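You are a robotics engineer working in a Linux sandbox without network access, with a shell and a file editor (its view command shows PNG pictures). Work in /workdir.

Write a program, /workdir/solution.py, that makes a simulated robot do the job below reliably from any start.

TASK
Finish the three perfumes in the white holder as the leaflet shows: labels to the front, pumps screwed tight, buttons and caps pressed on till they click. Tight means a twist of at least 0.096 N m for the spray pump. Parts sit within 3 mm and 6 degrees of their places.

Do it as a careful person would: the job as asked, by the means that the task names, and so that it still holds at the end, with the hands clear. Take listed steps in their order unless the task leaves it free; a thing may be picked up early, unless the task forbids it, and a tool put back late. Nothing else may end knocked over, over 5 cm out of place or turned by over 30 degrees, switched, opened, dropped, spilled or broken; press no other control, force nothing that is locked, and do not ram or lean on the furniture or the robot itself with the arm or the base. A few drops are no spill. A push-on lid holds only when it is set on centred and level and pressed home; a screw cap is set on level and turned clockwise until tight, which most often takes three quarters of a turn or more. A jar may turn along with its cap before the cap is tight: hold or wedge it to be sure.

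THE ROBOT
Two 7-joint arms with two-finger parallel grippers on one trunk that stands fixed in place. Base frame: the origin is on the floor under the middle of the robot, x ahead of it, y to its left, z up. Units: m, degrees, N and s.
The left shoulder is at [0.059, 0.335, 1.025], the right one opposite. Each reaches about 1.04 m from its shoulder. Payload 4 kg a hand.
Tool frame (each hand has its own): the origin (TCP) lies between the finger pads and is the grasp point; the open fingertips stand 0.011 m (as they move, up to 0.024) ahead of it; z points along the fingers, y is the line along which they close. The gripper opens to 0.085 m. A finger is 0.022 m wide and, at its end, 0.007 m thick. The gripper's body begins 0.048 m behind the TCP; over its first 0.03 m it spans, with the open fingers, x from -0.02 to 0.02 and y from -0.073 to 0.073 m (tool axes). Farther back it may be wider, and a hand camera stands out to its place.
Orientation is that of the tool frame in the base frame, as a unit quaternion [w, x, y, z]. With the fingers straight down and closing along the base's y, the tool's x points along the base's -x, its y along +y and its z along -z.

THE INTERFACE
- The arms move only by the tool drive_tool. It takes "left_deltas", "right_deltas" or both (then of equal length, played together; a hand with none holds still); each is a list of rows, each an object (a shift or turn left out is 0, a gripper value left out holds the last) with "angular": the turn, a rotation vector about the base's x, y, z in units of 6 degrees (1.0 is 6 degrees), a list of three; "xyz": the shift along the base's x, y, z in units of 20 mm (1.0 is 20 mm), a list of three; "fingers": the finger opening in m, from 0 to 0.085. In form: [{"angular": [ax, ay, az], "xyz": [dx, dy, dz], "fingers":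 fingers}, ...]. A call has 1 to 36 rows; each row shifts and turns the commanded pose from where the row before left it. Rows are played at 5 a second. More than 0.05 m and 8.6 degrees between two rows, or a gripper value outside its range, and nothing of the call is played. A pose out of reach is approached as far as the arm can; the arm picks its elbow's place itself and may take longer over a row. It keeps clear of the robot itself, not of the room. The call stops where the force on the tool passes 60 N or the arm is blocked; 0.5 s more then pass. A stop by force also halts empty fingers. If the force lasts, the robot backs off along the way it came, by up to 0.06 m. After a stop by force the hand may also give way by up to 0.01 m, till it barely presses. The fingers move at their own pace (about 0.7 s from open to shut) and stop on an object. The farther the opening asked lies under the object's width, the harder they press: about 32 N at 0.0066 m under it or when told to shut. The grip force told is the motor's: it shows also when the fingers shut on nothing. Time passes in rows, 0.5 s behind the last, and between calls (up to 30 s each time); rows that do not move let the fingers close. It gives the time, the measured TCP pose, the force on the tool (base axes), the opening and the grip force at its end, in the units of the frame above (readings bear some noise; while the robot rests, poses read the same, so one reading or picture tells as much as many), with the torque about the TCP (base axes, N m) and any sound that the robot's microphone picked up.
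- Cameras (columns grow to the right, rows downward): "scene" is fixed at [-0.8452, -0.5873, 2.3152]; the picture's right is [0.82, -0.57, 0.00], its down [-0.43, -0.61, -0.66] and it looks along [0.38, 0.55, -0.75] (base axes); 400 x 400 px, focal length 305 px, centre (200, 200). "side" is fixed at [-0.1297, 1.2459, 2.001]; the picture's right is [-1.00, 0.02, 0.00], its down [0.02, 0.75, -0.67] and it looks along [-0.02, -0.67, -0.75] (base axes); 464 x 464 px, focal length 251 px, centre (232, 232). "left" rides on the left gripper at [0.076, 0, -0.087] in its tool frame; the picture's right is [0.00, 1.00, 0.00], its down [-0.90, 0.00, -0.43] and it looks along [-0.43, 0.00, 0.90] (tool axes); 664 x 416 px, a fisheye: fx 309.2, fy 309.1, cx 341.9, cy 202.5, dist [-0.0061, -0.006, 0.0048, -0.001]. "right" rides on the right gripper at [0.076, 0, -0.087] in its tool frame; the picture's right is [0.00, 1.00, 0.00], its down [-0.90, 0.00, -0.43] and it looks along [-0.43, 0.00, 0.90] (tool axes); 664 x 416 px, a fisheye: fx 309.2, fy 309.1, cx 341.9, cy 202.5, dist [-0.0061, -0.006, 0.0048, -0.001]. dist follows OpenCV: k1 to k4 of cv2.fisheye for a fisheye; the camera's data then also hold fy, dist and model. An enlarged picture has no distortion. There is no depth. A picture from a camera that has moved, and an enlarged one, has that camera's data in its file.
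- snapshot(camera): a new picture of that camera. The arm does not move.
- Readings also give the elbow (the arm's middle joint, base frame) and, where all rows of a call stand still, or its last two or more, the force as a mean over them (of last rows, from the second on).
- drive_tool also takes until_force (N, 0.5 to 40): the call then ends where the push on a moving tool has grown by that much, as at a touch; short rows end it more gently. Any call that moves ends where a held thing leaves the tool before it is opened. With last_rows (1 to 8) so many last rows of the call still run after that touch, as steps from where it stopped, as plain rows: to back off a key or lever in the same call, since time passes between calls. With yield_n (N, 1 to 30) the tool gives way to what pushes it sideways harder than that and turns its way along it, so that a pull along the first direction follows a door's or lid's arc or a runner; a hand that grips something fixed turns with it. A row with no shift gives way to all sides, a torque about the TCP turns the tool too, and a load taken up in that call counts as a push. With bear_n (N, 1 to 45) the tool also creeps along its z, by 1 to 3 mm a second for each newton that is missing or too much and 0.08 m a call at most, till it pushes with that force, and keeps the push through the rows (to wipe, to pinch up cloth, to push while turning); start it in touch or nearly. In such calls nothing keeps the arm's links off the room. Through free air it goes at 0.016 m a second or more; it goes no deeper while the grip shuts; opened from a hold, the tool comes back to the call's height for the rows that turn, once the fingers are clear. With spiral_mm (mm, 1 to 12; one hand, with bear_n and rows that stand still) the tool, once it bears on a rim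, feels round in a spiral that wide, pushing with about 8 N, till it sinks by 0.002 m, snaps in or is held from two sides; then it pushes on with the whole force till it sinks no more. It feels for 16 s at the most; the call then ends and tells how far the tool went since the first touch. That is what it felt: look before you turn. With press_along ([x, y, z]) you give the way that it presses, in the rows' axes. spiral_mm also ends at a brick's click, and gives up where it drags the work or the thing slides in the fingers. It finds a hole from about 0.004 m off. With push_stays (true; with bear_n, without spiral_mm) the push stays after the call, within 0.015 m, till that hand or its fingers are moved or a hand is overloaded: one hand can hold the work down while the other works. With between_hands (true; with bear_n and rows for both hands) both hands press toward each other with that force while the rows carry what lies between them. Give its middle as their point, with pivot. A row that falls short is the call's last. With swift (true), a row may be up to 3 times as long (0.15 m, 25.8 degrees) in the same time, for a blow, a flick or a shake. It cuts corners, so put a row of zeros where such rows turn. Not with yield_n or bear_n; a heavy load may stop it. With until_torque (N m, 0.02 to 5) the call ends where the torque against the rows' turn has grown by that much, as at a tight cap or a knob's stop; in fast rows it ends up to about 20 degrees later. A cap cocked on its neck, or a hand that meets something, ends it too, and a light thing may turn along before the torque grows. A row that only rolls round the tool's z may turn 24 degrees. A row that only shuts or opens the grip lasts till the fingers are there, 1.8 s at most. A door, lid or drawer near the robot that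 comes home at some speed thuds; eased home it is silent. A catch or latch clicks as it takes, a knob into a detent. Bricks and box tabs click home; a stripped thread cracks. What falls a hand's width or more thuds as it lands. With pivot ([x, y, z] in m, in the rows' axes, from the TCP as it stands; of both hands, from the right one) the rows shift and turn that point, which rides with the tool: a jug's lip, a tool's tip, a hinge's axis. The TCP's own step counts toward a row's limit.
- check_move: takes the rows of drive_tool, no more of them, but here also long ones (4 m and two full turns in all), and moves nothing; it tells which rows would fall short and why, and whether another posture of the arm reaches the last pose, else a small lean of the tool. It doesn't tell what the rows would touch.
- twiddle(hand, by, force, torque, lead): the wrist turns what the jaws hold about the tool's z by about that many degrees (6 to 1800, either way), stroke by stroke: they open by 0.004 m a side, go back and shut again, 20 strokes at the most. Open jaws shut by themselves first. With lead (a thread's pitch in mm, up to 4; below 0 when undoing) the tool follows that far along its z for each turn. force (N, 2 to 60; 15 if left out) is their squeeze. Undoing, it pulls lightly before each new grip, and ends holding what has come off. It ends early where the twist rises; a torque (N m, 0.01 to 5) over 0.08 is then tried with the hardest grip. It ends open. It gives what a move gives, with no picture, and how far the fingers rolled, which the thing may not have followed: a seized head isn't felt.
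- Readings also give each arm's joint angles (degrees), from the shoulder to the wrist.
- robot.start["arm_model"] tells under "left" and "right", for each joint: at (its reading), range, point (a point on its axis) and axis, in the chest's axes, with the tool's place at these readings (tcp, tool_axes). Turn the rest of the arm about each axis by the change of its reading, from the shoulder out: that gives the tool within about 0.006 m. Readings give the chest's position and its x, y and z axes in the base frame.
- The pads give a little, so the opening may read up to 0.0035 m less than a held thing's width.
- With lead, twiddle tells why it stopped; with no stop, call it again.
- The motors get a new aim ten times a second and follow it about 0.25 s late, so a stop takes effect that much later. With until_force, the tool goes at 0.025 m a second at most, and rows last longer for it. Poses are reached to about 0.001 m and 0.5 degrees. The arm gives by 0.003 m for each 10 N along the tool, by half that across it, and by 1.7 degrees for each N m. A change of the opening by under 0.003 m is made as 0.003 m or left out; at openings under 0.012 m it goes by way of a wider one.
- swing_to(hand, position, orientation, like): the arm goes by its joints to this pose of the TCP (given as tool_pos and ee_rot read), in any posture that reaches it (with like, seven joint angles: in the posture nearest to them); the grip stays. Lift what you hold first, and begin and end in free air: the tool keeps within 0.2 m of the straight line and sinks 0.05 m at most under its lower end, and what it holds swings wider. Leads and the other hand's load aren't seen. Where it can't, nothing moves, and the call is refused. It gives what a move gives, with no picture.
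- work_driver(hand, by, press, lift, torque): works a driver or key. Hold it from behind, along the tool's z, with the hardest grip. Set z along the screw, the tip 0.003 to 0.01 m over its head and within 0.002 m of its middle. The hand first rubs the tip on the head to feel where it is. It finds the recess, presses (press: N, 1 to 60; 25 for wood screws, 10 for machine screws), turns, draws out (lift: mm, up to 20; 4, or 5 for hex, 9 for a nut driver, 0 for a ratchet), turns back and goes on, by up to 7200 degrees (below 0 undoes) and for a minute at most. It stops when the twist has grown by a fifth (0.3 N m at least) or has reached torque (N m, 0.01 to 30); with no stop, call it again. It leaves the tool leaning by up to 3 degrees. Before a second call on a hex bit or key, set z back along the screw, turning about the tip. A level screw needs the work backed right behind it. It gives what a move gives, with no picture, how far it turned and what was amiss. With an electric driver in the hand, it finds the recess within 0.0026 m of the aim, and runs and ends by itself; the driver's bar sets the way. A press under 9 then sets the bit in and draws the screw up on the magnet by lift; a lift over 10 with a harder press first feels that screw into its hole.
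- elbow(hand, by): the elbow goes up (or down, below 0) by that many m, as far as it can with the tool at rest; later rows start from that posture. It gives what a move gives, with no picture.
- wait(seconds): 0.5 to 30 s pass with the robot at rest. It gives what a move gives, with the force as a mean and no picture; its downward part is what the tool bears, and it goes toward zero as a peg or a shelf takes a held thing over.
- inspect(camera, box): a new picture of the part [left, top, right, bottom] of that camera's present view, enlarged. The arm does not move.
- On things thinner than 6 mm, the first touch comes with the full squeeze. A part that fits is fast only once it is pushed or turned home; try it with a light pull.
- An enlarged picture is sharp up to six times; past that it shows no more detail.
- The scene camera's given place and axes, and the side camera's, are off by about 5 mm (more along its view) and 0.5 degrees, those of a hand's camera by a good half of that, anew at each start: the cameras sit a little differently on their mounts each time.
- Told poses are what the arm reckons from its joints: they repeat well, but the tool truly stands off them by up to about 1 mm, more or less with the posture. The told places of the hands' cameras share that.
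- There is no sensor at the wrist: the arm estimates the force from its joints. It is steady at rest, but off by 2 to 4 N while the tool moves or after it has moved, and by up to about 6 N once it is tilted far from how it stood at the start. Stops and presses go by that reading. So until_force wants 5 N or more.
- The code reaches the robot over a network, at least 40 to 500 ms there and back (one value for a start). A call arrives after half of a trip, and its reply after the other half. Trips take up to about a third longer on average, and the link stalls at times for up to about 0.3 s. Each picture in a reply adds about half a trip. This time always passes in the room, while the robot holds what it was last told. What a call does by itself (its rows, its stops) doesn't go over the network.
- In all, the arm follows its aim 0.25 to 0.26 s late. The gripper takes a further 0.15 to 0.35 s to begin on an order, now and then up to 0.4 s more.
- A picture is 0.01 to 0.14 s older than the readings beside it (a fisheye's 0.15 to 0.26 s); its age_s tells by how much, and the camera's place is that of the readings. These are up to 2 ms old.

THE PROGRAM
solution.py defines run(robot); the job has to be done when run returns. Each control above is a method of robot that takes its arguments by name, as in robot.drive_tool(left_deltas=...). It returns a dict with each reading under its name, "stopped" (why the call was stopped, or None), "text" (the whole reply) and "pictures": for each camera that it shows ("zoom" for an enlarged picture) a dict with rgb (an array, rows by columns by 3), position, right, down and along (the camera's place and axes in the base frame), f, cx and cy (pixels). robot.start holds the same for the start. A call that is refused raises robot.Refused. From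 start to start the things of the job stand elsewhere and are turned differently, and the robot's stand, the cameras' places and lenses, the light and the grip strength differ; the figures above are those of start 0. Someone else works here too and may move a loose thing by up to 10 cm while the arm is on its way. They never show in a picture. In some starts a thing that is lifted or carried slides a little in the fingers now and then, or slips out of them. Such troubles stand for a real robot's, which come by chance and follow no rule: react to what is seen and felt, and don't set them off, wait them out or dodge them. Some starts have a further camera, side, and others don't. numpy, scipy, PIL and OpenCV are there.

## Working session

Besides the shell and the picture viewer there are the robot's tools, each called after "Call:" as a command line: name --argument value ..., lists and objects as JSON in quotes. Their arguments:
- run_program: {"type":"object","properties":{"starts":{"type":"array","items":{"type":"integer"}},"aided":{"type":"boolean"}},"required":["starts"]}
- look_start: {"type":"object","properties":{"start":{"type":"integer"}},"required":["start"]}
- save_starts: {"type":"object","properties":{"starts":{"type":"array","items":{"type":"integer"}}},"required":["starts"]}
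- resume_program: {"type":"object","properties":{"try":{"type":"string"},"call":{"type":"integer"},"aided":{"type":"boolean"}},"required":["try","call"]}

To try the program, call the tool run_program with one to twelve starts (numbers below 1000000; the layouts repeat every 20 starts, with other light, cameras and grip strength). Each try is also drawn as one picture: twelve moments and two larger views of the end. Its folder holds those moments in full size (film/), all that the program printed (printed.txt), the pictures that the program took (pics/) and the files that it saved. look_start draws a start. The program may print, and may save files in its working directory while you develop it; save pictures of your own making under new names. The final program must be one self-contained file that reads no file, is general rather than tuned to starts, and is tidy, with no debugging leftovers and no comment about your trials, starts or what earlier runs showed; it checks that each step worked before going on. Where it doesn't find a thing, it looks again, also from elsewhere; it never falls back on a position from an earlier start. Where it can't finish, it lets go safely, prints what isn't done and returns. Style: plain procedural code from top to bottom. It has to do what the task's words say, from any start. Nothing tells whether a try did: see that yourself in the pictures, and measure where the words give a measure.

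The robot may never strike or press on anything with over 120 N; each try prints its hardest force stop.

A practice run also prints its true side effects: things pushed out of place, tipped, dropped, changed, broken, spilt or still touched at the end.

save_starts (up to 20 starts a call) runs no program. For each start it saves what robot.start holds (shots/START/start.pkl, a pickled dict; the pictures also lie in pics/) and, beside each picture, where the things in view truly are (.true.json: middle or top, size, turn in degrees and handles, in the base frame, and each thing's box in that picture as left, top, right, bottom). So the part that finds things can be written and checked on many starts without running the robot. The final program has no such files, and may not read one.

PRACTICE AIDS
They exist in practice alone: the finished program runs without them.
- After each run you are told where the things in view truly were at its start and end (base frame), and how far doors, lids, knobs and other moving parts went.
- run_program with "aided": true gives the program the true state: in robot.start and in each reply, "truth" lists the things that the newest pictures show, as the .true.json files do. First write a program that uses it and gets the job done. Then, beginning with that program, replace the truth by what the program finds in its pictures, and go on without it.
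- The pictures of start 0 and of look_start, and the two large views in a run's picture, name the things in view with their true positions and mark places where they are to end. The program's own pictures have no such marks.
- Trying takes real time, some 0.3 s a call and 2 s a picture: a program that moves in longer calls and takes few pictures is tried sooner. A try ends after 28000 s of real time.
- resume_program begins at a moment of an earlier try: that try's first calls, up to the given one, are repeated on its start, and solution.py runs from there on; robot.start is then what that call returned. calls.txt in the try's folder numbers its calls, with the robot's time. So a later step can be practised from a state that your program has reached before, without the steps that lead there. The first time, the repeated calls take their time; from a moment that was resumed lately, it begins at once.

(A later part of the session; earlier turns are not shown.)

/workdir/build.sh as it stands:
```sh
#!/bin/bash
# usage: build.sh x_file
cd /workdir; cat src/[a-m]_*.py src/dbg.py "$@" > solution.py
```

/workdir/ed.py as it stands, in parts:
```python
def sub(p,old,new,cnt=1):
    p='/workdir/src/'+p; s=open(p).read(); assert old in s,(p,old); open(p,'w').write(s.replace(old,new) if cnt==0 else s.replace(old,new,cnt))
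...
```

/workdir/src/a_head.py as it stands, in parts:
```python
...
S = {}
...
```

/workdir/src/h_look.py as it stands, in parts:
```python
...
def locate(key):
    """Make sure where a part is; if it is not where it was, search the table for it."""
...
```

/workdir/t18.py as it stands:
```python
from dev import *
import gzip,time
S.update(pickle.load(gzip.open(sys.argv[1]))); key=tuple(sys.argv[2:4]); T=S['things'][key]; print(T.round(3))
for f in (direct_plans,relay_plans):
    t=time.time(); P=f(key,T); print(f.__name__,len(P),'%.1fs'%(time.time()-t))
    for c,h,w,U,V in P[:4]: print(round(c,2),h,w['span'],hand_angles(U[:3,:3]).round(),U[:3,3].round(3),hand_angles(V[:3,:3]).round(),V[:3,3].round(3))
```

```bash
cd /workdir && cat src/j_handle.py src/k_job.py src/dbg.py
```

```text
# ------------------------------------------------------ picking up and setting down

def refit(view, key, T, rise):
    """Fit a thing that should be near T, and at its height within about `rise` mm; gives (pose, clearness)."""
    kind = key[1]
    view = among(view, {other: T for other, T in S['things'].items() if other not in own_stack(key)})
    if S['held']:
        view['covers'].append((SHAPES[S['held'][0][1]], view['tool'] @ S['held'][1]))
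    turn = 10 if kind in STEPS else 0.5
    near = fit_near([view], kind, T, 0.005, turn)[1]
    found, clear, evidence = refine([view], form_of(kind, T), near, pose(middle(kind, near)), (3, 3, rise, 0, 0, turn / 2), 0.0015)
    log('sight', key, found[:3, 3], np.round(1000 * (found - T)[:3, 3], 1), clear, round(evidence * 1000))
    return found, clear * (evidence > 0.006)


def sight(hand, key, T, rise=0.3, centre=None):
    """Find a thing near T in a new picture from where the hand is."""
    form = form_of(key[1], T)
    S['tag'] = 'sight', key, T, rise
    centre = place(T, form['centre']) if centre is None else centre
    return refit(zoom(hand, centre, min(0.13, 0.02 + 2.3 * form['radius'])), key, T, rise)


def look_in_hand(hand):
    """Measure how the part lies between the pads now; tells whether it shows there."""
    key, hold = S['held']
    form, U = SHAPES[key[1]], tool(hand)
    S['tag'] = 'held', key, hold
    view = zoom(hand, place(U @ hold, form['centre']), 0.02 + 2.3 * form['radius'])
    U = tool(hand)
    axes = U @ pose(middle(key[1], hold) * [1, 0, 1], rot(Y, -41))
    shifts = np.array([(x, y, 0) for x in np.arange(-12, 12.1, 0.6) for y in (-0.6, 0, 0.6)]) * MM @ axes[:3, :3].T
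    poses = [nudged(U @ hold, axes, np.array([0, 0, depth, 0, turn, 0])) for depth in range(-9, 10, 3) for turn in range(-24, 25, 3)]
    fits = [refine([view], form, T, axes, (2, 0.4, 2, 0.7, 3, 0.7), 0.001) for T in (U @ hold, search([view], form, poses, shifts, 0.0006)[1])]
    T, clear, _ = fits[int(fits[1][2] > 1.1 * fits[0][2])]
    change = np.linalg.inv(axes) @ T @ np.linalg.inv(U @ hold) @ axes
    log('in hand', key, np.round(1000 * change[:3, 3], 1), np.round(rotvec(change[:3, :3]), 1), [(round(f[1], 2), round(1000 * f[2])) for f in fits])
    if clear > 0.33:
        S['held'] = key, np.linalg.inv(U) @ T
    return clear > 0.33


def reach_for(hand, key, U, rise=0.3):
    """From above the grasp U, bring the open fingers round a part, following it by sight."""
    grasp = np.linalg.inv(S['things'][key]) @ U
    for stages in ((0.012, 0.004, 0), (0,), (0,), ()):
        T, clear = sight(hand, key, S['things'][key], rise)
        if clear < 0.35:
            raise Trouble('it is no longer there')
        S['things'][key], U = T, T @ grasp
        miss = np.linalg.inv(U) @ tool(hand)
        if (abs(miss[:3, 3]) < (0.001, 0.0015, 0.001)).all() and angle_between(U, tool(hand)) < 4:
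            return
        creep(hand, [moved(U, height * way_out(U)) for height in stages], until_force=9)
    if (tool(hand) - U)[2, 3] > 0.002:
        raise Trouble('the fingers met something on the way down')


def holding(hand):
    return S['span'] - 0.0025 < width(hand) < S['span'] + 0.002


def pick(hand, key, way, U):
    grasp = np.linalg.inv(S['things'][key]) @ U
    reach_for(hand, key, U)
    S['span'] = way['span']
    grip(hand, max(0, way['span'] - 0.004))
    if not holding(hand):
        grip(hand, way['opening'])
        raise Trouble('the fingers did not close on it')
    # The pads centre the part and square it up.
    S['origin'] = S['things'].pop(key)
    hold = np.linalg.inv(tool(hand)) @ S['origin']
    point = place(hold, grasp[:3, 3])
    S['held'] = key, pose(point * [1, 0, 1], swing((hold @ grasp)[:3, 1], Y)) @ pose(-point) @ hold


def let_go(hand, T, opening):
    """Open the fingers round a part that now rests at T, and draw them back."""
    S['things'][S['held'][0]], S['held'] = T, None
    grip(hand, opening)
    drive(hand, [moved(tool(hand), HOVER * way_out(tool(hand)))], 0.015)


def fetch(key):
    """Pick a part up; gives the hand, its opening, the pose for putting the part down and whether that is on its seat."""
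    T = S['things'][key]
    plans = [(*plan, True) for plan in direct_plans(key, T)]
    for patient in (False, True):
        if patient or not plans or plans[0][0] > 3.3:
            plans = sorted(plans + [(plan[0] + 1, *plan[1:], False) for plan in relay_plans(key, T)], key=lambda plan: plan[0])
        maps = skylines([key])
        for cost, hand, way, U, V, final in plans[:15]:
            hold = np.linalg.inv(U) @ T
            away = V[:3, :3] @ way['away'] if final else 0.02 * way_out(V)
            points = np.vstack([hand_points(way['span']), part_points(key[1], hold)])
            carry = next(ways(hand, U, moved(V, away), maps, points, True), None)
            log('plan', key, cost, hand, final, way['span'], way['opening'], np.round(hand_angles(U[:3, :3])), np.round(hand_angles(V[:3, :3])), np.round(1000 * way['G'][:3, 3]), bool(carry))
            if carry:
                use(hand)
                if travel(hand, moved(U, HOVER * way_out(U)), [U, *thinned(carry), V, at_height(V, TRANSIT)], way['opening']):
                    pick(hand, key, way, U)
                    return hand, way['opening'], V @ np.linalg.inv(U) @ T, final
        plans = plans[15:]
    raise Trouble('no hand can take it where it is')


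def set_down(hand, opening, T):
    """Bring the held part to rest at T on the table."""
    V = T @ np.linalg.inv(S['held'][1])
    if not travel(hand, moved(V, 0.02 * way_out(V)), [V]):
        return False
    if width(hand) > 0.01:
        look_in_hand(hand)
    V = T @ np.linalg.inv(S['held'][1])
    creep(hand, [moved(V, 0.006 * way_out(V))], until_force=8)
    creep(hand, [moved(V, -0.0005 * Z)], 0.002, until_force=6)
    let_go(hand, T, opening)
    return True


def put_aside(hand):
    """Set the held part down where it came from or wherever there is room; failing that, on what is right below it."""
    key, hold = S['held']
    way = dict(G=np.linalg.inv(hold), span=S['span'], opening=round(S['span'] + 0.011, 3), kind=key[1])
    maps = skylines()
    places = free_places(key, tool(hand)[:3, 3]) + [S['origin']] * (S['origin'][2, 3] < TABLE + 0.05)
    options = [(cost, U) for T in places for cost, side, U in stances(T, way, maps) if side == hand]
    if not any(set_down(hand, way['opening'], U @ hold) for _, U in sorted(options, key=lambda option: option[0])[:40]):
        drive(hand, [at_height(tool(hand), TABLE)], 0.005, until_force=8)
        let_go(hand, tool(hand) @ hold, way['opening'])


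# ------------------------------------------------------------ fitting parts

def seating_pose(key, T, below):
    """The tool pose that puts the held part, now at T, on its seat; a round part keeps its turn."""
    target = seat(key, below)
    if key[1] != 'bottle':
        target = pose(target[:3, 3], swing(T[:3, 2], Z) @ T[:3, :3])
    return target @ np.linalg.inv(S['held'][1])


def line_up(hand, key, T):
    """Hover beside the seat and measure the part in the fingers and what it goes on; gives the seating pose."""
    below = support(key)
    for _ in range(3):
        V = seating_pose(key, T, S['things'][below])
        hover = moved(V, stand_off(key[1], V, S['held'][1], S['span']))
        if np.linalg.norm((hover - tool(hand))[:3, 3]) < 0.07 and angle_between(hover, tool(hand)) < 30:
            creep(hand, [at_height(tool(hand), max(hover[2, 3], tool(hand)[2, 3])), hover])
        elif not travel(hand, hover, [V]):
            raise Trouble('its place cannot be reached')
        if holding(hand) and key[1] != 'pump':
            grip(hand, S['span'] - 0.01)
        if not holding(hand) or not look_in_hand(hand):
            raise Trouble('it slipped out')
        known = S['things'][below]
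        found, clear = sight(hand, below, known, 0.8, seat(key)[:3, 3] if below == HOLDER else None)
        if clear < 0.4 or np.linalg.norm((found - known)[:3, 3]) > (0.007 if below == HOLDER else 0.0045):
            found = known
        S['things'][below] = at_height(found, known[2, 3])
        T = tool(hand) @ S['held'][1]
        V = seating_pose(key, T, found)
        if angle_between(V, tool(hand)) < 5:
            break
    pads = place(V, hand_points(S['span'])[:400])
    if pads[:, 2].min() < seat(key, found)[2, 3] + {'bottle': 22, 'pump': -2, 'button': -4, 'cap': 2}[key[1]] * MM:
        raise Trouble('it has slid too far in the fingers')
    return V


def short_of(hand, V):
    return (tool(hand) - V)[2, 3] / MM


def insert(hand, kind, V):
    """Lower the held part onto its seat and push; tells whether it went home. A button or cap must click."""
    entry = SEATS[kind][2]
    S['heard'] = ''
    creep(hand, [moved(V, (entry + height) * MM * Z) for height in (10, 6, 2.5)])
    log('   miss', np.round(1000 * (tool(hand) - V)[:3, 3], 1))
    # Each stage: the height to go to, the step (both in mm) and the force that ends it.
    stages = {'bottle': ((11, 1.5, 8), (-1.5, 3, 8)), 'pump': ((58, 2, 7), (18, 5, 7), (9, 2, 7), (1.5, 1.5, 7)),
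              'button': ((-8, 1, 10),), 'cap': ((18, 5, 9), (-10, 1.5, 13))}[kind]
    all(creep(hand, [moved(V, height * MM * Z)], step * MM, until_force=newtons) for height, step, newtons in stages)
    if kind == 'bottle' and short_of(hand, V) > 6:
        rows = [{'xyz': [0, 0, 0]}] * 3
        note(hand, S['robot'].drive_tool(**{hand + '_deltas': rows}, bear_n=10, spiral_mm=4, press_along=[0, 0, -1]))
    if kind in ('bottle', 'pump'):
        log('insert', kind, np.round(1000 * (tool(hand) - V)[:3, 3], 1))
        return short_of(hand, V) < 6.5
    for _ in range(2):
        if 'snap' not in S['heard'] and -3 < short_of(hand, V) < 3.5:
            drive(hand, [moved(S['aim'][hand], -0.008 * Z)], 0.001, until_force=6)
    log('insert', kind, np.round(1000 * (tool(hand) - V)[:3, 3], 1), S['heard'])
    if 'snap' not in S['heard']:
        # It may still catch as the push eases; then it must not be lifted any farther.
        S['aim'][hand] = pressed = tool(hand)
        drive(hand, [moved(pressed, 0.006 * Z)], 0.002)
        rest(hand)
        if 'snap' in S['heard']:
            drive(hand, [pressed], 0.002, until_force=6)
    return 'snap' in S['heard']


def put_in_place(hand, key, opening, T):
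    """Seat the held part and let go of it. If it does not go in where it is seen, try round about."""
    kind = key[1]
    for x, y in ((0, 0), (0, 0), (1, 0), (-1, 0), (0, 1), (0, -1)):
        V = line_up(hand, key, T)
        T = V @ S['held'][1]
        aside = rot(Z, hand_angles(V[:3, :3])[0]) @ (x, y, 0) * (1.2 if kind == 'button' else 2) * MM
        home = insert(hand, kind, moved(V, aside))
        if not holding(hand):
            raise Trouble('it slipped out')
        if home:
            S['seated'].add(key)
            return let_go(hand, seat(key), opening)
        S['aim'][hand] = tool(hand)
        drive(hand, [moved(at_height(tool(hand), V[2, 3]), (SEATS[kind][2] + 10) * MM * Z)], 0.01)
    raise Trouble('it does not go into its place')


def screw(key):
    """Take a pump that sits on its bottle from above, and screw it tight."""
    way = dict(G=pad_pose(0.0222, 0, 0.003, 0.011), span=0.0222, opening=0.033, kind='pump')
    T = S['things'][key]
    options = stances(T, way, skylines(own_stack(key)))
    for _, hand, U in sorted(options, key=lambda stance: stance[0] + 0.3 * (stance[1] not in S['out']))[:12]:
        use(hand)
        if travel(hand, moved(U, HOVER * Z), [U], way['opening']):
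            break
    else:
        raise Trouble('no hand can take it from above')
    reach_for(hand, key, U, 2)
    for _ in range(3):
        reply = note(hand, S['robot'].twiddle(hand=hand, by=900, force=20, torque=0.16, lead=2))
        S['rolled'][key] = S['rolled'].get(key, 0) + abs(reply['fingers rolled'])
        if reply['stopped']:
            break
    grip(hand, way['opening'])
    drive(hand, [moved(tool(hand), HOVER * Z)], 0.015)
    if 'torque asked' not in (reply['stopped'] or ''):
        raise Trouble('it does not get tight')


def confirm(key, rise=0.0):
    """Look whether a part sits on its seat, or `rise` above it; if it does not, it has to be found anew."""
    kind, hand = key[1], min(S['out'])
    T = moved(seat(key), rise * Z)
    for sides in ((), (180, 150, 210), (90, 270, 120, 240)):
        if sides:
            S['tag'] = 'sight', key, T, 2
            found, clear = refit(peer(middle(kind, T), sides, 35, 0.04 + 2.4 * form_of(kind, T)['radius'], own_stack(key)), key, T, 2)
        elif np.linalg.norm((tool(hand) - T)[:3, 3]) < 0.15:
            found, clear = sight(hand, key, T, 2)
        else:
            continue
        if clear > 0.4 and (abs(found - T)[:3, 3] < (0.0045, 0.0045, 0.003)).all():
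            S['things'][key] = at_height(found, T[2, 3])
            return
    S['seated'].discard(key)
    S['things'].pop(key)
    raise Trouble('it does not sit in its place')


def fit(key):
    """Bring one part from the table to its place and make it fast, or take it a step nearer to that."""
    if key not in S['seated']:
        locate(key)
        hand, opening, T, final = fetch(key)
        if not final:
            if not set_down(hand, opening, T):
                raise Trouble('it cannot be set down')
            return
        put_in_place(hand, key, opening, T)
    if key[1] == 'pump' and S['rolled'].get(key, 0) < 2000:
        confirm(key, 0.0035 * (key not in S['rolled']))
        screw(key)
    confirm(key)
    S['fitted'].add(key)


def recover():
    """After a mishap, get the hands free and clear of the work."""
    for hand in S['out']:
        while S['held'] and holding(hand):
            try:
                drive(hand, [moved(S['aim'][hand], 0.01 * Z)], 0.01)
                put_aside(hand)
            except Trouble as trouble:
                print(trouble)
        S['held'] = None
        drive(hand, [moved(S['aim'][hand], HOVER * way_out(tool(hand)))], 0.015)


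# ------------------------------------------------------------------- the job

def first_look():
    for shift in LOOKOUTS:
        survey(shift)
        if HOLDER in S['things']:
            return
    raise Trouble('the holder is nowhere to be seen')


def do_step(kind):
    """Fit this kind of part to each perfume that is ready for it. A part that gives trouble waits for its next turn."""
    for _ in range(8):
        for colour in ('purple', 'green', 'pink'):
            key = colour, kind
            if key in S['fitted'] | S['lost'] or any((colour, earlier) not in S['fitted'] for earlier in STEPS[:STEPS.index(kind)]):
                continue
            try:
                checkpoint(key)
                fit(key)
            except Trouble as trouble:
                print('%s %s: %s' % (*key, trouble))
                log('TROUBLE', key, trouble)
                if isinstance(trouble, Lost):
                    S['lost'].add(key)
                recover()


def run(robot):
    keys = [(colour, kind) for kind in STEPS for colour in POCKETS]
    if not resume(robot):
        begin(robot)
        first_look()
        for key in keys:
            if key not in S['things']:
                locate(key)
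    for kind in STEPS:
        do_step(kind)
    for hand in HANDS:
        park(hand)
    for key in keys:
        if key not in S['fitted']:
            print('not done: the %s of the %s perfume' % key[::-1])

import pickle, time
LOG = open('log.txt', 'w')
def log(*a):
    print(*[np.round(x, 4).tolist() if isinstance(x, np.ndarray) else (round(x, 4) if isinstance(x, float) else x) for x in a], file=LOG, flush=True)
_zoom = zoom
CNT = [0]
def zoom(hand, centre, size):
    v = _zoom(hand, centre, size)
    CNT[0] += 1
    w = {k: x for k, x in v.items() if k not in ('rgb', 'maps', 'covers')}
    w['png'] = cv2.imencode('.jpg', v['rgb'][:, :, ::-1], [1, 97, cv2.IMWRITE_JPEG_SAMPLING_FACTOR, cv2.IMWRITE_JPEG_SAMPLING_FACTOR_444])[1]
    w['fix'] = S['fix'][hand]; w['centre'] = centre; w['truth'] = S['now'].get('truth'); w['tag'] = S.get('tag'); w['world'] = {k: S.get(k) for k in ('things', 'hue', 'edges', 'held', 'fitted', 'span')}
    pickle.dump(w, open('v%03d.pkl' % CNT[0], 'wb'))
    log('  zoom', CNT[0], hand, S.get('tag') if isinstance(S.get('tag'), str) else S.get('tag')[:2])
    return v
_note = note
def note(hand, reply, aim=None):
    r = _note(hand, reply, aim)
    extra = {k: v for k, v in reply.items() if not k.startswith(('left_', 'right_', 'chest', 'left joints', 'right joints', 'stopped in')) and k not in ('t', 'text', 'pictures', 'truth', 'stopped')}
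    log('   ', hand[0], reply['t'], tool(hand)[:3, 3], np.round(hand_angles(tool(hand)[:3, :3]), 1), 'err', None if aim is None else np.round(1000 * (tool(hand) - aim)[:3, 3], 1), 'F', force(hand), 'M', reply[hand + '_ft_torque'], 'w', width(hand), 'J', ' '.join('%d' % j for j in joints(hand)), ';', reply['stopped'] or '', extra or '')
    return r
_feasible = feasible
def feasible(hand, path):
    rows = [row for row, _ in rows_through(S['aim'][hand], path)]
    try:
        t = S['robot'].check_move(**{hand + '_deltas': rows})['text']
    except S['robot'].Refused as e:
        log('    refused', e); return False
    if 'fall short' in t: log('    check', len(rows), t[:150])
    return 'fall short' not in t
def say(r): log('      TEXT', ' | '.join(l for l in r['text'].split('\n') if not l.startswith(('left_', 'right_', 'chest', 't:', 'left joints', 'right joints'))))
NCP = [0]
def checkpoint(key):
    NCP[0] += 1
    if NCP[0] > 26 or S['now']['t'] > 1350: raise SystemExit('too many attempts')
    log('CHECKPOINT', NCP[0], key, S['now']['t'], 'cpu', round(time.process_time()))
    state = {k: v for k, v in S.items() if k not in ('robot', 'now', 'lens')}
    state['lens'] = {h: dict(p, rgb=np.zeros(p['rgb'].shape, np.uint8)) for h, p in S['lens'].items()}
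    import gzip; pickle.dump(state, gzip.open('s%03d.pkl.gz' % NCP[0], 'wb'))
RESUME = None
def resume(robot):
    if RESUME:
        import gzip; S.update(pickle.load(gzip.open(RESUME, 'rb')), robot=robot, now=robot.start)
    return RESUME
```

```bash
cd /workdir && cat src/g_clear.py src/h_look.py
```

```text
# ------------------------------------------------------------- keeping clear
# What stands on the table is kept as a map of heights in mm, with cells of 1 mm.

def map_clutter(views, things):
    """Map all that is not part of the job: low things near the robot, boards that lean back farther off."""
    cells = ground()
    bare = np.any([lookup(view, ~foreign(view), cells) for view in views], 0)
    unseen = ~np.any([lookup(view, np.ones(view['rgb'].shape[:2]), cells) for view in views], 0) & (cells[..., 0] > 0.9)
    other = (np.any([lookup(view, unexplained(view, things, 0.005), cells) for view in views], 0) | unseen) & ~bare
    other = cv2.morphologyEx(other.astype(np.uint8), cv2.MORPH_OPEN, np.ones((3, 3)))
    other = cv2.morphologyEx(other, cv2.MORPH_CLOSE, np.ones((3, 3))) > 0
    depth = np.arange(len(cells))[:, None] * 4
    depth = cv2.dilate((depth - np.maximum.accumulate(depth * ~other)).astype(np.uint16), np.ones((1, 11)))
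    S['clutter'] = (other * np.clip(2 * depth * (cells[..., 0] > 0.76), 50, 280)).astype(np.uint16)


def cell(points):
    return ((np.asarray(points)[..., :2] - MAP[0]) / MM).astype(int)


def skylines(without=()):
    """The map of heights, grown by each of the margins."""
    top = np.kron(S['clutter'], np.ones((4, 4), np.uint16))
    solids = [place(T, hull) for key, T in S['things'].items() if key not in without for hull in form_of(key[1], T)['hulls']]
    for solid in sorted(solids, key=lambda solid: solid[:, 2].max()):
        cv2.fillConvexPoly(top, cv2.convexHull(cell(solid)[:, ::-1].astype(np.int32)), round((solid[:, 2].max() - TABLE) / MM))
    return [cv2.dilate(top + (top > 0) * np.uint16(min(m, 2)), cv2.getStructuringElement(cv2.MORPH_ELLIPSE, (2 * m + 1,) * 2)) for m in MARGINS]


def above(skyline, points):
    """How far the points lie above the map."""
    i, j = np.moveaxis(cell(points), -1, 0)
    return points[..., 2] - TABLE - MM * skyline[i.clip(0, skyline.shape[0] - 1), j.clip(0, skyline.shape[1] - 1)]


def room(maps, points):
    """The widest margin (mm) by which the points are clear of everything, or 0."""
    if points[:, 2].min() < TABLE + 0.001:
        return 0
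    return next((m for m, skyline in zip(MARGINS[::-1], maps[::-1]) if above(skyline, points).min() > 0), 0)


def skin(box, spacing):
    sides = [np.linspace(a, b, 2 + int((b - a) / spacing)) for a, b in box]
    points = np.stack(np.meshgrid(*sides), -1).reshape(-1, 3)
    return points[((points == box[:, 0]) | (points == box[:, 1])).any(1)]


@functools.cache
def hand_points(opening):
    """Points all over the hand; its body gets some room to spare."""
    boxes = gripper(opening)
    return np.vstack([skin(box, 0.004) for box in boxes[:4]] + [skin(box, 0.008) for box in boxes[4:9]]
                     + [skin(box + [-0.004, 0.004], 0.013) for box in boxes[9:]])


def part_points(kind, hold):
    """Points all over a part in the hand."""
    return place(hold, np.vstack([skin(np.column_stack([hull.min(0), hull.max(0)]), 0.006) for hull in SHAPES[kind]['hulls']]))


def twist(hand, T):
    """How far the hand's heading is from the middle of the wrist's range."""
    return wrap(hand_angles(T[:3, :3])[0] - bearing(hand, T[:3, 3]))


def awkward(hand):
    return abs(joints(hand)[4]) > 75 or joints(hand)[5] < 10


def straighten(hand):
    """Bring an empty arm whose wrist has wound itself up back into its plain posture, high over the table."""
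    for by in (0.15, -0.15, 0):
        drive(hand, [at_height(tool(hand), max(tool(hand)[2, 3], 1.03))])
        S['aim'][hand] = tool(hand)
        if tool(hand)[2, 3] > 0.98 or not by:
            break
        note(hand, S['robot'].elbow(hand=hand, by=by))
    note(hand, S['robot'].swing_to(hand=hand, position=[0.5, 0.8 * S['shoulder'][hand][1], 1.06], orientation=[0, 1, 0, 0],
                                   like=[*S['posture'][hand][:6], 0]))


def tracks(hand, a, b, loaded):
    """Ways between two (x, y, z, heading, tilt, lean) vectors: direct, turning halfway, and for a load also roundabout."""
    outward = ((a[:3] + b[:3]) / 2 - S['shoulder'][hand]) * [1, 1, 0]
    x, y, _ = S['shoulder'][hand] + unit(outward) * np.clip(np.linalg.norm(outward), 0.48, 0.56)
    x = max(x, S['edges'][0] + 0.06 if loaded else 0)
    yield [a, b]
    yield [a, *(np.r_[x, y, (a[2] + b[2]) / 2, v[3], (a[4:] + b[4:]) / 2 * loaded] for v in (a, b)), b]
    for u, v in np.random.default_rng(0).normal(0, 0.05, (24 * loaded, 2, 2)):
        yield [a, np.r_[a[:2] + u, a[2:]], np.r_[b[:2] + v, b[2:]], b]


def hug(stops, skyline, points, loaded, step):
    """Poses along a track that pass over everything, and what they risk. A loaded hand stays low and over the table."""
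    counts = [max(1, int(np.ceil(max(np.linalg.norm((v - u)[:2]) / step * 2, np.linalg.norm((v - u)[3:]) / 3.9))))
              for u, v in zip(stops, stops[1:])]
    vectors = np.vstack([np.linspace(u, v, n, endpoint=False) for u, v, n in zip(stops, stops[1:], counts)] + [stops[-1]])
    poses = [pose(v[:3], hand_turn(*v[3:])) for v in vectors]
    gaps = np.array([(above(skyline, cloud).min(), cloud[:, 2].min() - TABLE) for cloud in (place(T, points) for T in poses)])
    heights = maximum_filter1d(vectors[:, 2] - gaps[:, 0] + 0.014, 5)
    if not loaded:
        heights = np.maximum(heights, np.maximum(vectors[:, 2], TRANSIT))
    falls = gaps[:, 1] + heights - vectors[:, 2] + 0.04 + 0.2 * ~on_table(vectors, 0.04)
    climbs = abs(np.diff(np.r_[stops[0][2], heights, stops[-1][2]])) / step * 2
    risk = falls @ (1 + (climbs[1:] + climbs[:-1]) / 2) if loaded else len(poses)
    return risk, [at_height(T, z) for T, z in zip(poses, heights)]


def ways(hand, start, goal, maps, points, loaded):
    """Paths that go straight up, across and straight down, the best first."""
    a, b = (np.r_[T[:3, 3], hand_angles(T[:3, :3])] for T in (start, goal))
    wound = twist(hand, start)
    if start is S['aim'][hand] and not awkward(hand):
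        roll = -joints(hand)[6] * np.sign(S['shoulder'][hand][1])
        wound = roll + wrap(wound - roll)
    turn = twist(hand, goal) + bearing(hand, b[:3]) - wound - bearing(hand, a[:3])
    for turn in [turn, turn - 360 * np.sign(turn)][:1 + (abs(turn) > 20)]:
        b[3] = a[3] + turn
        found = [hug(stops, maps[-1], points, loaded, PACE[loaded]) for stops in tracks(hand, a, b, loaded)]
        found = [way for way in found if all(0.26 < stretch(hand, T) < 0.731 for T in way[1][1:])]
        for _, poses in sorted(found, key=lambda way: way[0])[:3]:
            yield poses[:-1:2] + [poses[-1], goal]


def thinned(path):
    return path[:-2:1 + len(path) // 12] + path[-2:]


def travel(hand, goal, then=(), fingers=None):
    """Go through free air to `goal`, in a posture from which the poses `then` can be reached."""
    loaded = S['held'] is not None
    points = hand_points(round(max(width(hand), fingers or 0), 3))
    if loaded:
        points = np.vstack([points, part_points(S['held'][0][1], S['held'][1])])
    for way in ways(hand, S['aim'][hand], goal, skylines(), points, loaded):
        if feasible(hand, thinned(way) + list(then)):
            for leg, opening in ((way[:1], None), (way[1:-1], fingers), (way[-1:], None)):
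                if opening or any(not np.allclose(T, S['aim'][hand], atol=3e-4) for T in leg):
                    if drive(hand, leg, 1.1 * PACE[loaded], opening)['stopped']:
                        raise Trouble('a move was stopped: %s' % S['now']['stopped'])
            return True
    if loaded or not awkward(hand):
        return False
    straighten(hand)
    return not awkward(hand) and travel(hand, goal, then, fingers)


def park(hand):
    """Take a hand out of the other's way."""
    goal = pose((0.46, 0.52 * np.sign(S['shoulder'][hand][1]), 1.05), hand_turn(0))
    if hand in S['out'] and not travel(hand, goal):
        raise Trouble('the %s hand cannot be moved aside' % hand)
    S['out'].discard(hand)


def use(hand):
    park(HANDS[1 - HANDS.index(hand)])
    S['out'].add(hand)


def strain(hand, T):
    """How awkward a pose is for an arm; infinite if it is out of reach."""
    if not in_reach(hand, T):
        return np.inf
    return (max(0, stretch(hand, T) - 0.66) / 0.06) ** 2 + (abs(twist(hand, T)) / 150) ** 4


# ------------------------------------------------------------------ looking

def prepare(hand):
    """Calibrate a hand's camera, with the bare table behind the fingers."""
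    use(hand)
    for y in (0.44, 0.3, 0.15) if hand == 'left' else (-0.12, -0.04, -0.2):
        if travel(hand, pose((0.6, y, 1.02), hand_turn(0, 45)), fingers=0.085):
            S['tag'] = 'finger'
            if calibrate(hand, zoom(hand, place(tool(hand), 0.005 * Z), 0.12)) > 0.65:
                return
            S['fix'][hand] = np.eye(4)
    raise Trouble('the %s camera does not show its fingers' % hand)


def tiles(shift):
    """Pictures of the whole table from above."""
    views = []
    for hand, row in (('left', (0.66, 0.44, 0.22, 0.0)), ('right', (-0.22, -0.44))):
        if hand not in S['hue']:
            prepare(hand)
        use(hand)
        for y in row:
            spot = np.array([0.575, y, 1.09]) + shift
            if travel(hand, pose(spot, hand_turn(0, 17)), fingers=0.085):
                S['tag'] = 'tile'
                views.append(zoom(hand, np.array([0.68, spot[1], TABLE]), 0.44))
    return views


def survey(shift):
    """Find the things that are not yet in their places, and map the rest of the table; gives the pictures."""
    views = tiles(shift)
    if not S['hue']:
        for hand in HANDS:
            learn_table(hand, [view for view in views if view['hand'] == hand])
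        learn_edges(views)
    things = {key: T for key, T in S['things'].items() if key in S['fitted'] | S['seated']}
    identify(views, things)
    S['things'].update(things)
    map_clutter(views, S['things'])
    return views


def peer(point, sides, slant, size, without=()):
    """A close picture of a point from one of the sides (compass angles, the best first), slanted from the vertical."""
    maps, options = skylines(without), []
    for rank, side in enumerate(sides):
        eye = point + rot(Z, side) @ (np.tan(np.radians(slant)), 0, 1) * (1.03 - point[2])
        hiding = 3 * (above(maps[1], np.linspace(point, eye, 100)[2:]).min() < 0)
        for hand, heading, tilt in itertools.product(HANDS, range(0, 360, 30), (0, 20, 40)):
            R = hand_turn(heading, tilt)
            T = pose(eye - R @ S['mount'][hand][:3, 3], R)
            right, down, ahead = (point - eye) @ (T @ S['mount'][hand])[:3, :3]
            if -0.45 * ahead < down < 0.05 * ahead and abs(right) < 0.6 * ahead and in_reach(hand, T):
                effort = np.linalg.norm(rotvec(R @ tool(hand)[:3, :3].T)) / 180 + 0.5 * (hand not in S['out'])
                options.append((hiding + 0.3 * (rank // 2) + strain(hand, T) + effort, hand, T))
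    for _, hand, T in sorted(options, key=lambda option: option[0])[:12]:
        use(hand)
        if travel(hand, T):
            return zoom(hand, point, size)
    raise Trouble('there is no way to look closely')


def reversed_ends(kind, T):
    """A bottle turned half round, or a cap or button with its ends swapped."""
    centre = SHAPES[kind]['centre']
    return T @ pose(centre, rot(Z if kind == 'bottle' else X, 180)) @ pose(-centre)


def others(key):
    return {other: T for other, T in S['things'].items() if other != key}


def close_fit(view, kind, T):
    """The best fit of a part near T to a close picture, in whichever way it rests, as (pose, clearness)."""
    guesses = [T] if kind == 'pump' and upright(T) else [moved(A, [*middle(kind, T)[:2], TABLE]) for A in attitudes(kind)]
    poses = [fit_near([view], kind, guess, 0.009, 180)[1] for guess in guesses]
    if kind != 'pump':
        poses.append(fit_near([view], kind, reversed_ends(kind, poses[0]), 0.003, 10)[1])
    fits = [sharpen([view], kind, T) for T in poses]
    # From behind, the liquid's edges pass for a label; a label that faces the camera shows far more.
    return max(fits, key=lambda fit: fit[2] / (1.3 if kind == 'bottle' and eye_in(view, fit[0])[0] < 0 else 1))[:2]


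def telling_side(kind, T):
    """The way from which a part shows how it is turned: a bottle's label, or the foot of a lying part."""
    return -T[:3, 0] if abs(T[2, 2]) > 0.9 else -T[:3, 2]


def examine(key, T):
    """Look closely whether a part is at T, and note just how it rests."""
    colour, kind = key
    for _ in range(3):
        side = np.degrees(np.arctan2(*telling_side(kind, T)[1::-1]))
        sides = [side + a + b for a in (0, 30, -30, 50, -50) for b in (0, 180)]
        S['tag'] = key
        view = among(peer(middle(kind, T), sides, 35, 0.04 + 2.4 * SHAPES[kind]['radius'], [key]), others(key))
        T, clear = close_fit(view, kind, T)
        log('examine', key, T[:3, 3], T[:3, 2], clear, shares([view], kind, T))
        if clear < 0.42 or colour_of([view], kind, T) != colour:
            return False
        facing = abs(unit((view['T'][:3, 3] - middle(kind, T)) * [1, 1, 0]) @ telling_side(kind, T))
        if facing > 0.55 or kind == 'pump' or (kind != 'bottle' and abs(T[2, 2]) > 0.9):
            S['things'][key] = T
            return True
    return False


def locate(key):
    """Make sure where a part is; if it is not where it was, search the table for it."""
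    if key in S['things'] and examine(key, S['things'][key]):
        return
    for shift in LOOKOUTS:
        S['things'].pop(key, None)
        views = survey(shift)
        T = S['things'].pop(key, None)
        if (T is not None and examine(key, T)) or any(examine(key, T) for T in leads(views, key, S['things'])[:4]):
            return map_clutter(views, S['things'])
    raise Lost('it is nowhere to be seen')
```

```bash
cd /workdir && cat src/i_plan.py; python t18.py runs/024_start0/s011.pkl.gz purple cap 2>&1 | tail -20
```

```text
# ----------------------------------------------------------- planning grasps

def support(key):
    colour, kind = key
    return HOLDER if kind == 'bottle' else (colour, SEATS[kind][0])


def seat(key, below=None):
    """Where a part belongs on the thing below it."""
    colour, kind = key
    below = S['things'][support(key)] if below is None else below
    return below @ pose((0, POCKETS[colour] * (kind == 'bottle'), SEATS[kind][1] * MM))


def pad_pose(span, tilt, low, depth):
    """The tool in a part's frame, with the pads' lowest corner at `low` and their foremost `depth` past the axis."""
    R, side = hand_turn(0, tilt), np.copysign(1, tilt)
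    corners = np.array([(-0.011, 0, fingertip(span)), (0.011, 0, fingertip(span))]) @ R.T
    return pose((side * (depth - (side * corners[:, 0]).max()), 0, low - corners[:, 2].min()), R)


def with_openings(kind, G, span, cost, **more):
    """A grasp with the fingers opened wide, and with them opened just enough."""
    return [dict(G=G, span=span, opening=round(span + spare, 3), kind=kind, cost=cost + extra, **more)
            for spare, extra in ((0.011, 0), (0.006, 0.7))]


def stand_off(kind, U, hold, span):
    """The least shift from the seat at which the camera sees the seat past the fingers and the part in them."""
    ahead = rot(Z, hand_angles(U[:3, :3])[0]) @ X
    offsets = np.array(list(itertools.product(range(-30, 61, 5), (0, 12, 24))))
    shifts = ((offsets[:, 1:] + SEATS[kind][2] + 10) * Z - offsets[:, :1] * ahead) * MM
    ring = (U @ hold)[:3, 3] + circle(0, 0, *AIMS[kind][::-1])[1:] * MM
    points = place(np.linalg.inv(U), (ring - shifts[:, None]).reshape(-1, 3))
    angles = np.degrees(np.arctan2(*(points - EYE).T[::2]))
    seen = (-58 < angles) & (angles < 5) & ~hidden(shape(boxes=jaws(span)), points, EYE, 0.0005)
    seen &= ~hidden(SHAPES[kind], *(place(np.linalg.inv(hold), p) for p in (points, EYE)), 0.001)
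    return shifts[(np.minimum(seen.reshape(len(shifts), -1).mean(1), 0.9) - np.linalg.norm(offsets, axis=1) / 200).argmax()]


@functools.cache
def fitting_grasps(kind):
    """The grasps in which a part can be put in its place."""
    width_mm, (bottom, top), lows, depths = GRIPS[kind]
    sides = ((0, 46), (180, 46), (90, 30), (270, 30)) if kind == 'bottle' else ((0, width_mm),)
    found = []
    for (turn, span), tilt, low, depth in itertools.product(sides, TILTS, lows, depths):
        G = pose(R=rot(Z, turn)) @ pad_pose(span * MM, tilt, low * MM, depth * MM)
        x, _, z = place(np.linalg.inv(G), np.outer(np.arange(bottom, top) + 0.5, Z) * MM).T
        contact = ((abs(x) < 0.0105) & (z < fingertip(span * MM) - 0.0005)).sum()
        if contact >= 6:
            cost = 2 * max(0, 1 - contact / min(top - bottom, 20)) + 0.01 * abs(depth - 11)
            trouble = abs(tilt - 30 * (kind == 'button')) / 150 + (abs(tilt) / 100) ** 8 + 2.5 * (tilt < 0)
            away = stand_off(kind, G, np.linalg.inv(G), span * MM) @ G[:3, :3]
            found += with_openings(kind, G, span * MM, cost, trouble=trouble, away=away)
    return found


@functools.cache
def shifting_grasps(kind):
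    """The grasps in which a part can be set down elsewhere: also from its other end, end to end, by its tube or its stem."""
    found = list(fitting_grasps(kind))
    if kind != 'pump':
        centre = SHAPES[kind]['centre']
        found += [dict(way, G=pose(centre, rot(X, 180)) @ pose(-centre) @ way['G']) for way in found]
    if kind in ('cap', 'button'):
        length = SHAPES[kind]['corners'][:, 2].max()
        for flip, depth in itertools.product((90, -90), GRIPS[kind][3][:2]):
            G = pose((fingertip(length) - depth * MM, 0, length / 2), rot(X, flip) @ hand_turn(0, -90))
            found += with_openings(kind, G, length, 0.5)
    if kind == 'pump':
        holds = ((22.2, 7.5, 6.5, 1.0), (22.2, 7.5, 4, 1.3), (3, -38, 8, 1.5), (3, -52, 8, 1.7), (4, 21, 3.5, 2.5))
        for (span, low, depth, cost), tilt, flip in itertools.product(holds, (60, 75, 90, 100, 110, 125), (1, -1)):
            if span < 10 or 90 < tilt < 120:
                found += with_openings(kind, pad_pose(span * MM, flip * tilt, low * MM, depth * MM), span * MM, cost)
    return found


def way_out(U):
    """The steepest way up along the pads."""
    return unit(Z - U[:3, 1] * U[2, 1])


def cramp(maps, U, shifts, points):
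    """What it costs that the points come close to other things while the tool moves by these shifts."""
    return CRAMP[room(maps, (place(U, points) + np.array(shifts)[:, None]).reshape(-1, 3))]


def stances(T, way, maps, key=None):
    """The poses that hold a part at T in this grasp (with `key`: on its seat), as (cost, hand, pose), the best first."""
    hold, found = np.linalg.inv(way['G']), []
    points = np.vstack([hand_points(way['opening']), hand_points(way['span'])[:400]])
    for spin in [0] if way['kind'] == 'bottle' else range(0, 360, 15 if abs(T[2, 2]) > 0.9 else 6):
        U = T @ pose(R=rot(Z, spin)) @ way['G']
        if U[2, 2] > (0.05 if key else -0.15) or abs(U[2, 1]) > 0.45:
            continue
        away = U[:3, :3] @ way['away'] if key else HOVER * way_out(U)
        efforts = [(max(strain(hand, U), strain(hand, moved(U, away))), hand) for hand in HANDS]
        if min(efforts)[0] < np.inf:
            cost = cramp(maps, U, [0 * Z, away * 0.4, away], points) + 3 * abs(U[2, 1])
            if key:
                cost += way['trouble'] + cramp(maps, U, [away, away * [0.5, 0.5, 1]], part_points(key[1], hold))
            else:
                cost += 1.5 * (1 + U[2, 2])
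            found += [(cost + effort, hand, U) for effort, hand in efforts if cost + effort < np.inf]
    return sorted(found, key=lambda stance: stance[0])


def own_stack(key):
    return [other for other in S['fitted'] if other[0] == key[0]] + [key]


def pairs(way, picks, puts):
    """The best ways to pick and put with one hand, as (cost, hand, grasp, pick pose, put pose)."""
    return [(way['cost'] + pick[0] + put[0] + 0.2 * (hand not in S['out']), hand, way, pick[2], put[2]) for hand in HANDS
            for pick in [pick for pick in picks if pick[1] == hand][:2] for put in [put for put in puts if put[1] == hand][:5:2]]


def direct_plans(key, T):
    """Ways to bring a part from T to its seat, the best first."""
    here, there, found = skylines([key]), skylines(own_stack(key)), []
    for way in fitting_grasps(key[1]):
        picks = stances(T, way, here)
        if picks:
            found += pairs(way, picks, stances(seat(key), way, there, key))
    return sorted(found, key=lambda plan: plan[0])


def free_places(key, near):
    """Poses in which a part could rest on the table with room all round it."""
    cells = ground()
    free = (skylines([key])[0][2::4, 2::4] == 0) & on_table(cells, -0.02)
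    space = np.minimum(cv2.distanceTransform(free.astype(np.uint8), cv2.DIST_L2, 5) * 0.004, 0.1)
    merit = np.where(on_table(cells, 0.05) & (cells[..., 0] < 0.72) & (space > 0.04),
                     space - 0.08 * np.linalg.norm(cells - near, axis=-1) - 0.15 * abs(cells[..., 0] - 0.58), -np.inf)
    found = []
    while len(found) < 4 and merit.max() > -np.inf:
        found.append(cells[np.unravel_index(merit.argmax(), merit.shape)])
        merit[np.linalg.norm(cells - found[-1], axis=-1) < 0.1] = -np.inf
    rests = attitudes(key[1])[:None if key[1] == 'bottle' else 2]
    return [spun(moved(A, spot), spot, turn) for spot in found for A in rests
            for turn in range(0, 1 if upright(A) and key[1] != 'bottle' else 360, 45)]


def relay_plans(key, T):
    """Ways to set a part down where it can be taken better, the best first; the cost counts the way on from there."""
    maps, found = skylines([key]), []
    picks = [(way, stances(T, way, maps)) for way in shifting_grasps(key[1])]
    picks = sorted((pick for pick in picks if pick[1]), key=lambda pick: pick[0]['cost'] + pick[1][0][0])[:10]
    for there in free_places(key, T[:3, 3]):
        plans = [plan for way, stance in picks for plan in pairs(way, stance, stances(there, way, maps))]
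        if plans:
            found.append((min(plan[0] for plan in plans) + 2 * np.linalg.norm((there - T)[:3, 3]), there, plans))
    good = []
    for _, there, plans in sorted(found, key=lambda option: option[0])[:30]:
        onward = min([plan[0] for plan in direct_plans(key, there)[:1]] + [6])
        good += [(plan[0] + onward, *plan[1:]) for plan in plans]
        if onward < 2 and len(good) > 20:
            break
    return sorted(good, key=lambda plan: plan[0])
[[-0.     0.912  0.411  0.735]
 [-0.    -0.411  0.912 -0.114]
 [ 1.     0.     0.     0.756]
 [ 0.     0.     0.     1.   ]]
direct_plans 206 1.2s
2.06 right 0.032 [ 66.   0. -12.] [ 0.74  -0.094  0.774] [15. 90. -0.] [0.667 0.145 0.837]
2.12 right 0.032 [66.  0. -6.] [ 0.742 -0.095  0.768] [15. 90. -0.] [0.673 0.147 0.837]
2.14 right 0.032 [ 66.   0. -12.] [ 0.74  -0.094  0.774] [-15.  90.  -0.] [0.667 0.155 0.837]
2.17 right 0.032 [ 66.   0. -12.] [ 0.745 -0.084  0.774] [15. 90. -0.] [0.667 0.145 0.848]
relay_plans 36 5.7s
1.37 right 0.032 [66. 20.  0.] [ 0.743 -0.097  0.771] [90. 20. -0.] [0.558 0.076 0.771]
1.37 right 0.032 [66. 20.  0.] [ 0.738 -0.107  0.771] [90. 20. -0.] [0.558 0.065 0.771]
1.4 right 0.032 [66. 20.  0.] [ 0.743 -0.097  0.768] [90. 20. -0.] [0.558 0.076 0.768]
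1.4 right 0.032 [66. 20.  0.] [ 0.738 -0.107  0.768] [90. 20. -0.] [0.558 0.065 0.768]
```

```bash
cd /workdir && cat ed.py && python - <<'E'
from ed import *
sub('k_job.py', """            except Trouble as trouble:
                print('%s %s: %s' % (*key, trouble))""", """            except (Trouble, S['robot'].Refused) as trouble:
                print('%s %s: %s' % (*key, trouble))""")
sub('k_job.py', """        for key in keys:
            if key not in S['things']:
                locate(key)
""", """        for key in keys:
            if key not in S['things']:
                try:
                    locate(key)
                except Trouble as trouble:
                    print('%s %s: %s' % (*key, trouble))
""")
sub('j_handle.py', """    if key[1] == 'pump' and S['rolled'].get(key, 0) < 2000:""", """    if key[1] == 'pump':""")
E
grep -n "def begin" -A22 src/*.py | head -50; ./build.sh; python -c "import solution"
```

```text
def sub(p,old,new,cnt=1):
    p='/workdir/src/'+p; s=open(p).read(); assert old in s,(p,old); open(p,'w').write(s.replace(old,new) if cnt==0 else s.replace(old,new,cnt))
def block(p,start,end,new):
    p='/workdir/src/'+p; s=open(p).read(); a=s.index(start); b=s.index(end,a) if end else len(s); open(p,'w').write(s[:a]+new+s[b:])
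src/c_camera.py:46:def begin(robot):
src/c_camera.py-47-    S.clear()
src/c_camera.py-48-    S.update(robot=robot, now=robot.start, still=True, heard='', aim={}, shoulder={}, mount={}, fix={}, hue={},
src/c_camera.py-49-             edges=(0.5, -1.0), things={}, seated=set(), lost=set(), fitted={HOLDER}, rolled={}, held=None, lens={}, posture={},
src/c_camera.py-50-             out=set(HANDS), clutter=np.zeros(ground().shape[:2], np.uint16))
src/c_camera.py-51-    for hand in HANDS:
src/c_camera.py-52-        S['aim'][hand], S['posture'][hand] = tool(hand), joints(hand).tolist()
src/c_camera.py-53-        S['shoulder'][hand] = np.add(robot.start['arm_model'][hand]['point'][1], robot.start['chest position'])
src/c_camera.py-54-        S['lens'][hand] = robot.start['pictures'][hand]
src/c_camera.py-55-        S['mount'][hand] = np.linalg.inv(tool(hand)) @ camera_pose(S['lens'][hand])
src/c_camera.py-56-        S['fix'][hand] = np.eye(4)
src/c_camera.py-57-
--
src/x_util.py:10:def begin2(robot):
src/x_util.py-11-    S.clear()
src/x_util.py-12-    S.update(robot=robot, now=robot.start, still=True, aim={}, shoulder={}, mount={}, fix={}, lens={})
src/x_util.py-13-    for hand in HANDS:
src/x_util.py-14-        S['aim'][hand] = tool(hand)
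src/x_util.py-15-        S['shoulder'][hand] = np.array([0.059, 0.335 if hand == 'left' else -0.335, 1.025])
src/x_util.py-16-        pic = robot.snapshot(camera=hand)['pictures'][hand]
src/x_util.py-17-        robot.start.setdefault('pictures', {})[hand] = pic
src/x_util.py-18-        S['mount'][hand] = np.linalg.inv(tool(hand)) @ camera_pose(pic)
src/x_util.py-19-        S['fix'][hand] = np.eye(4)
```

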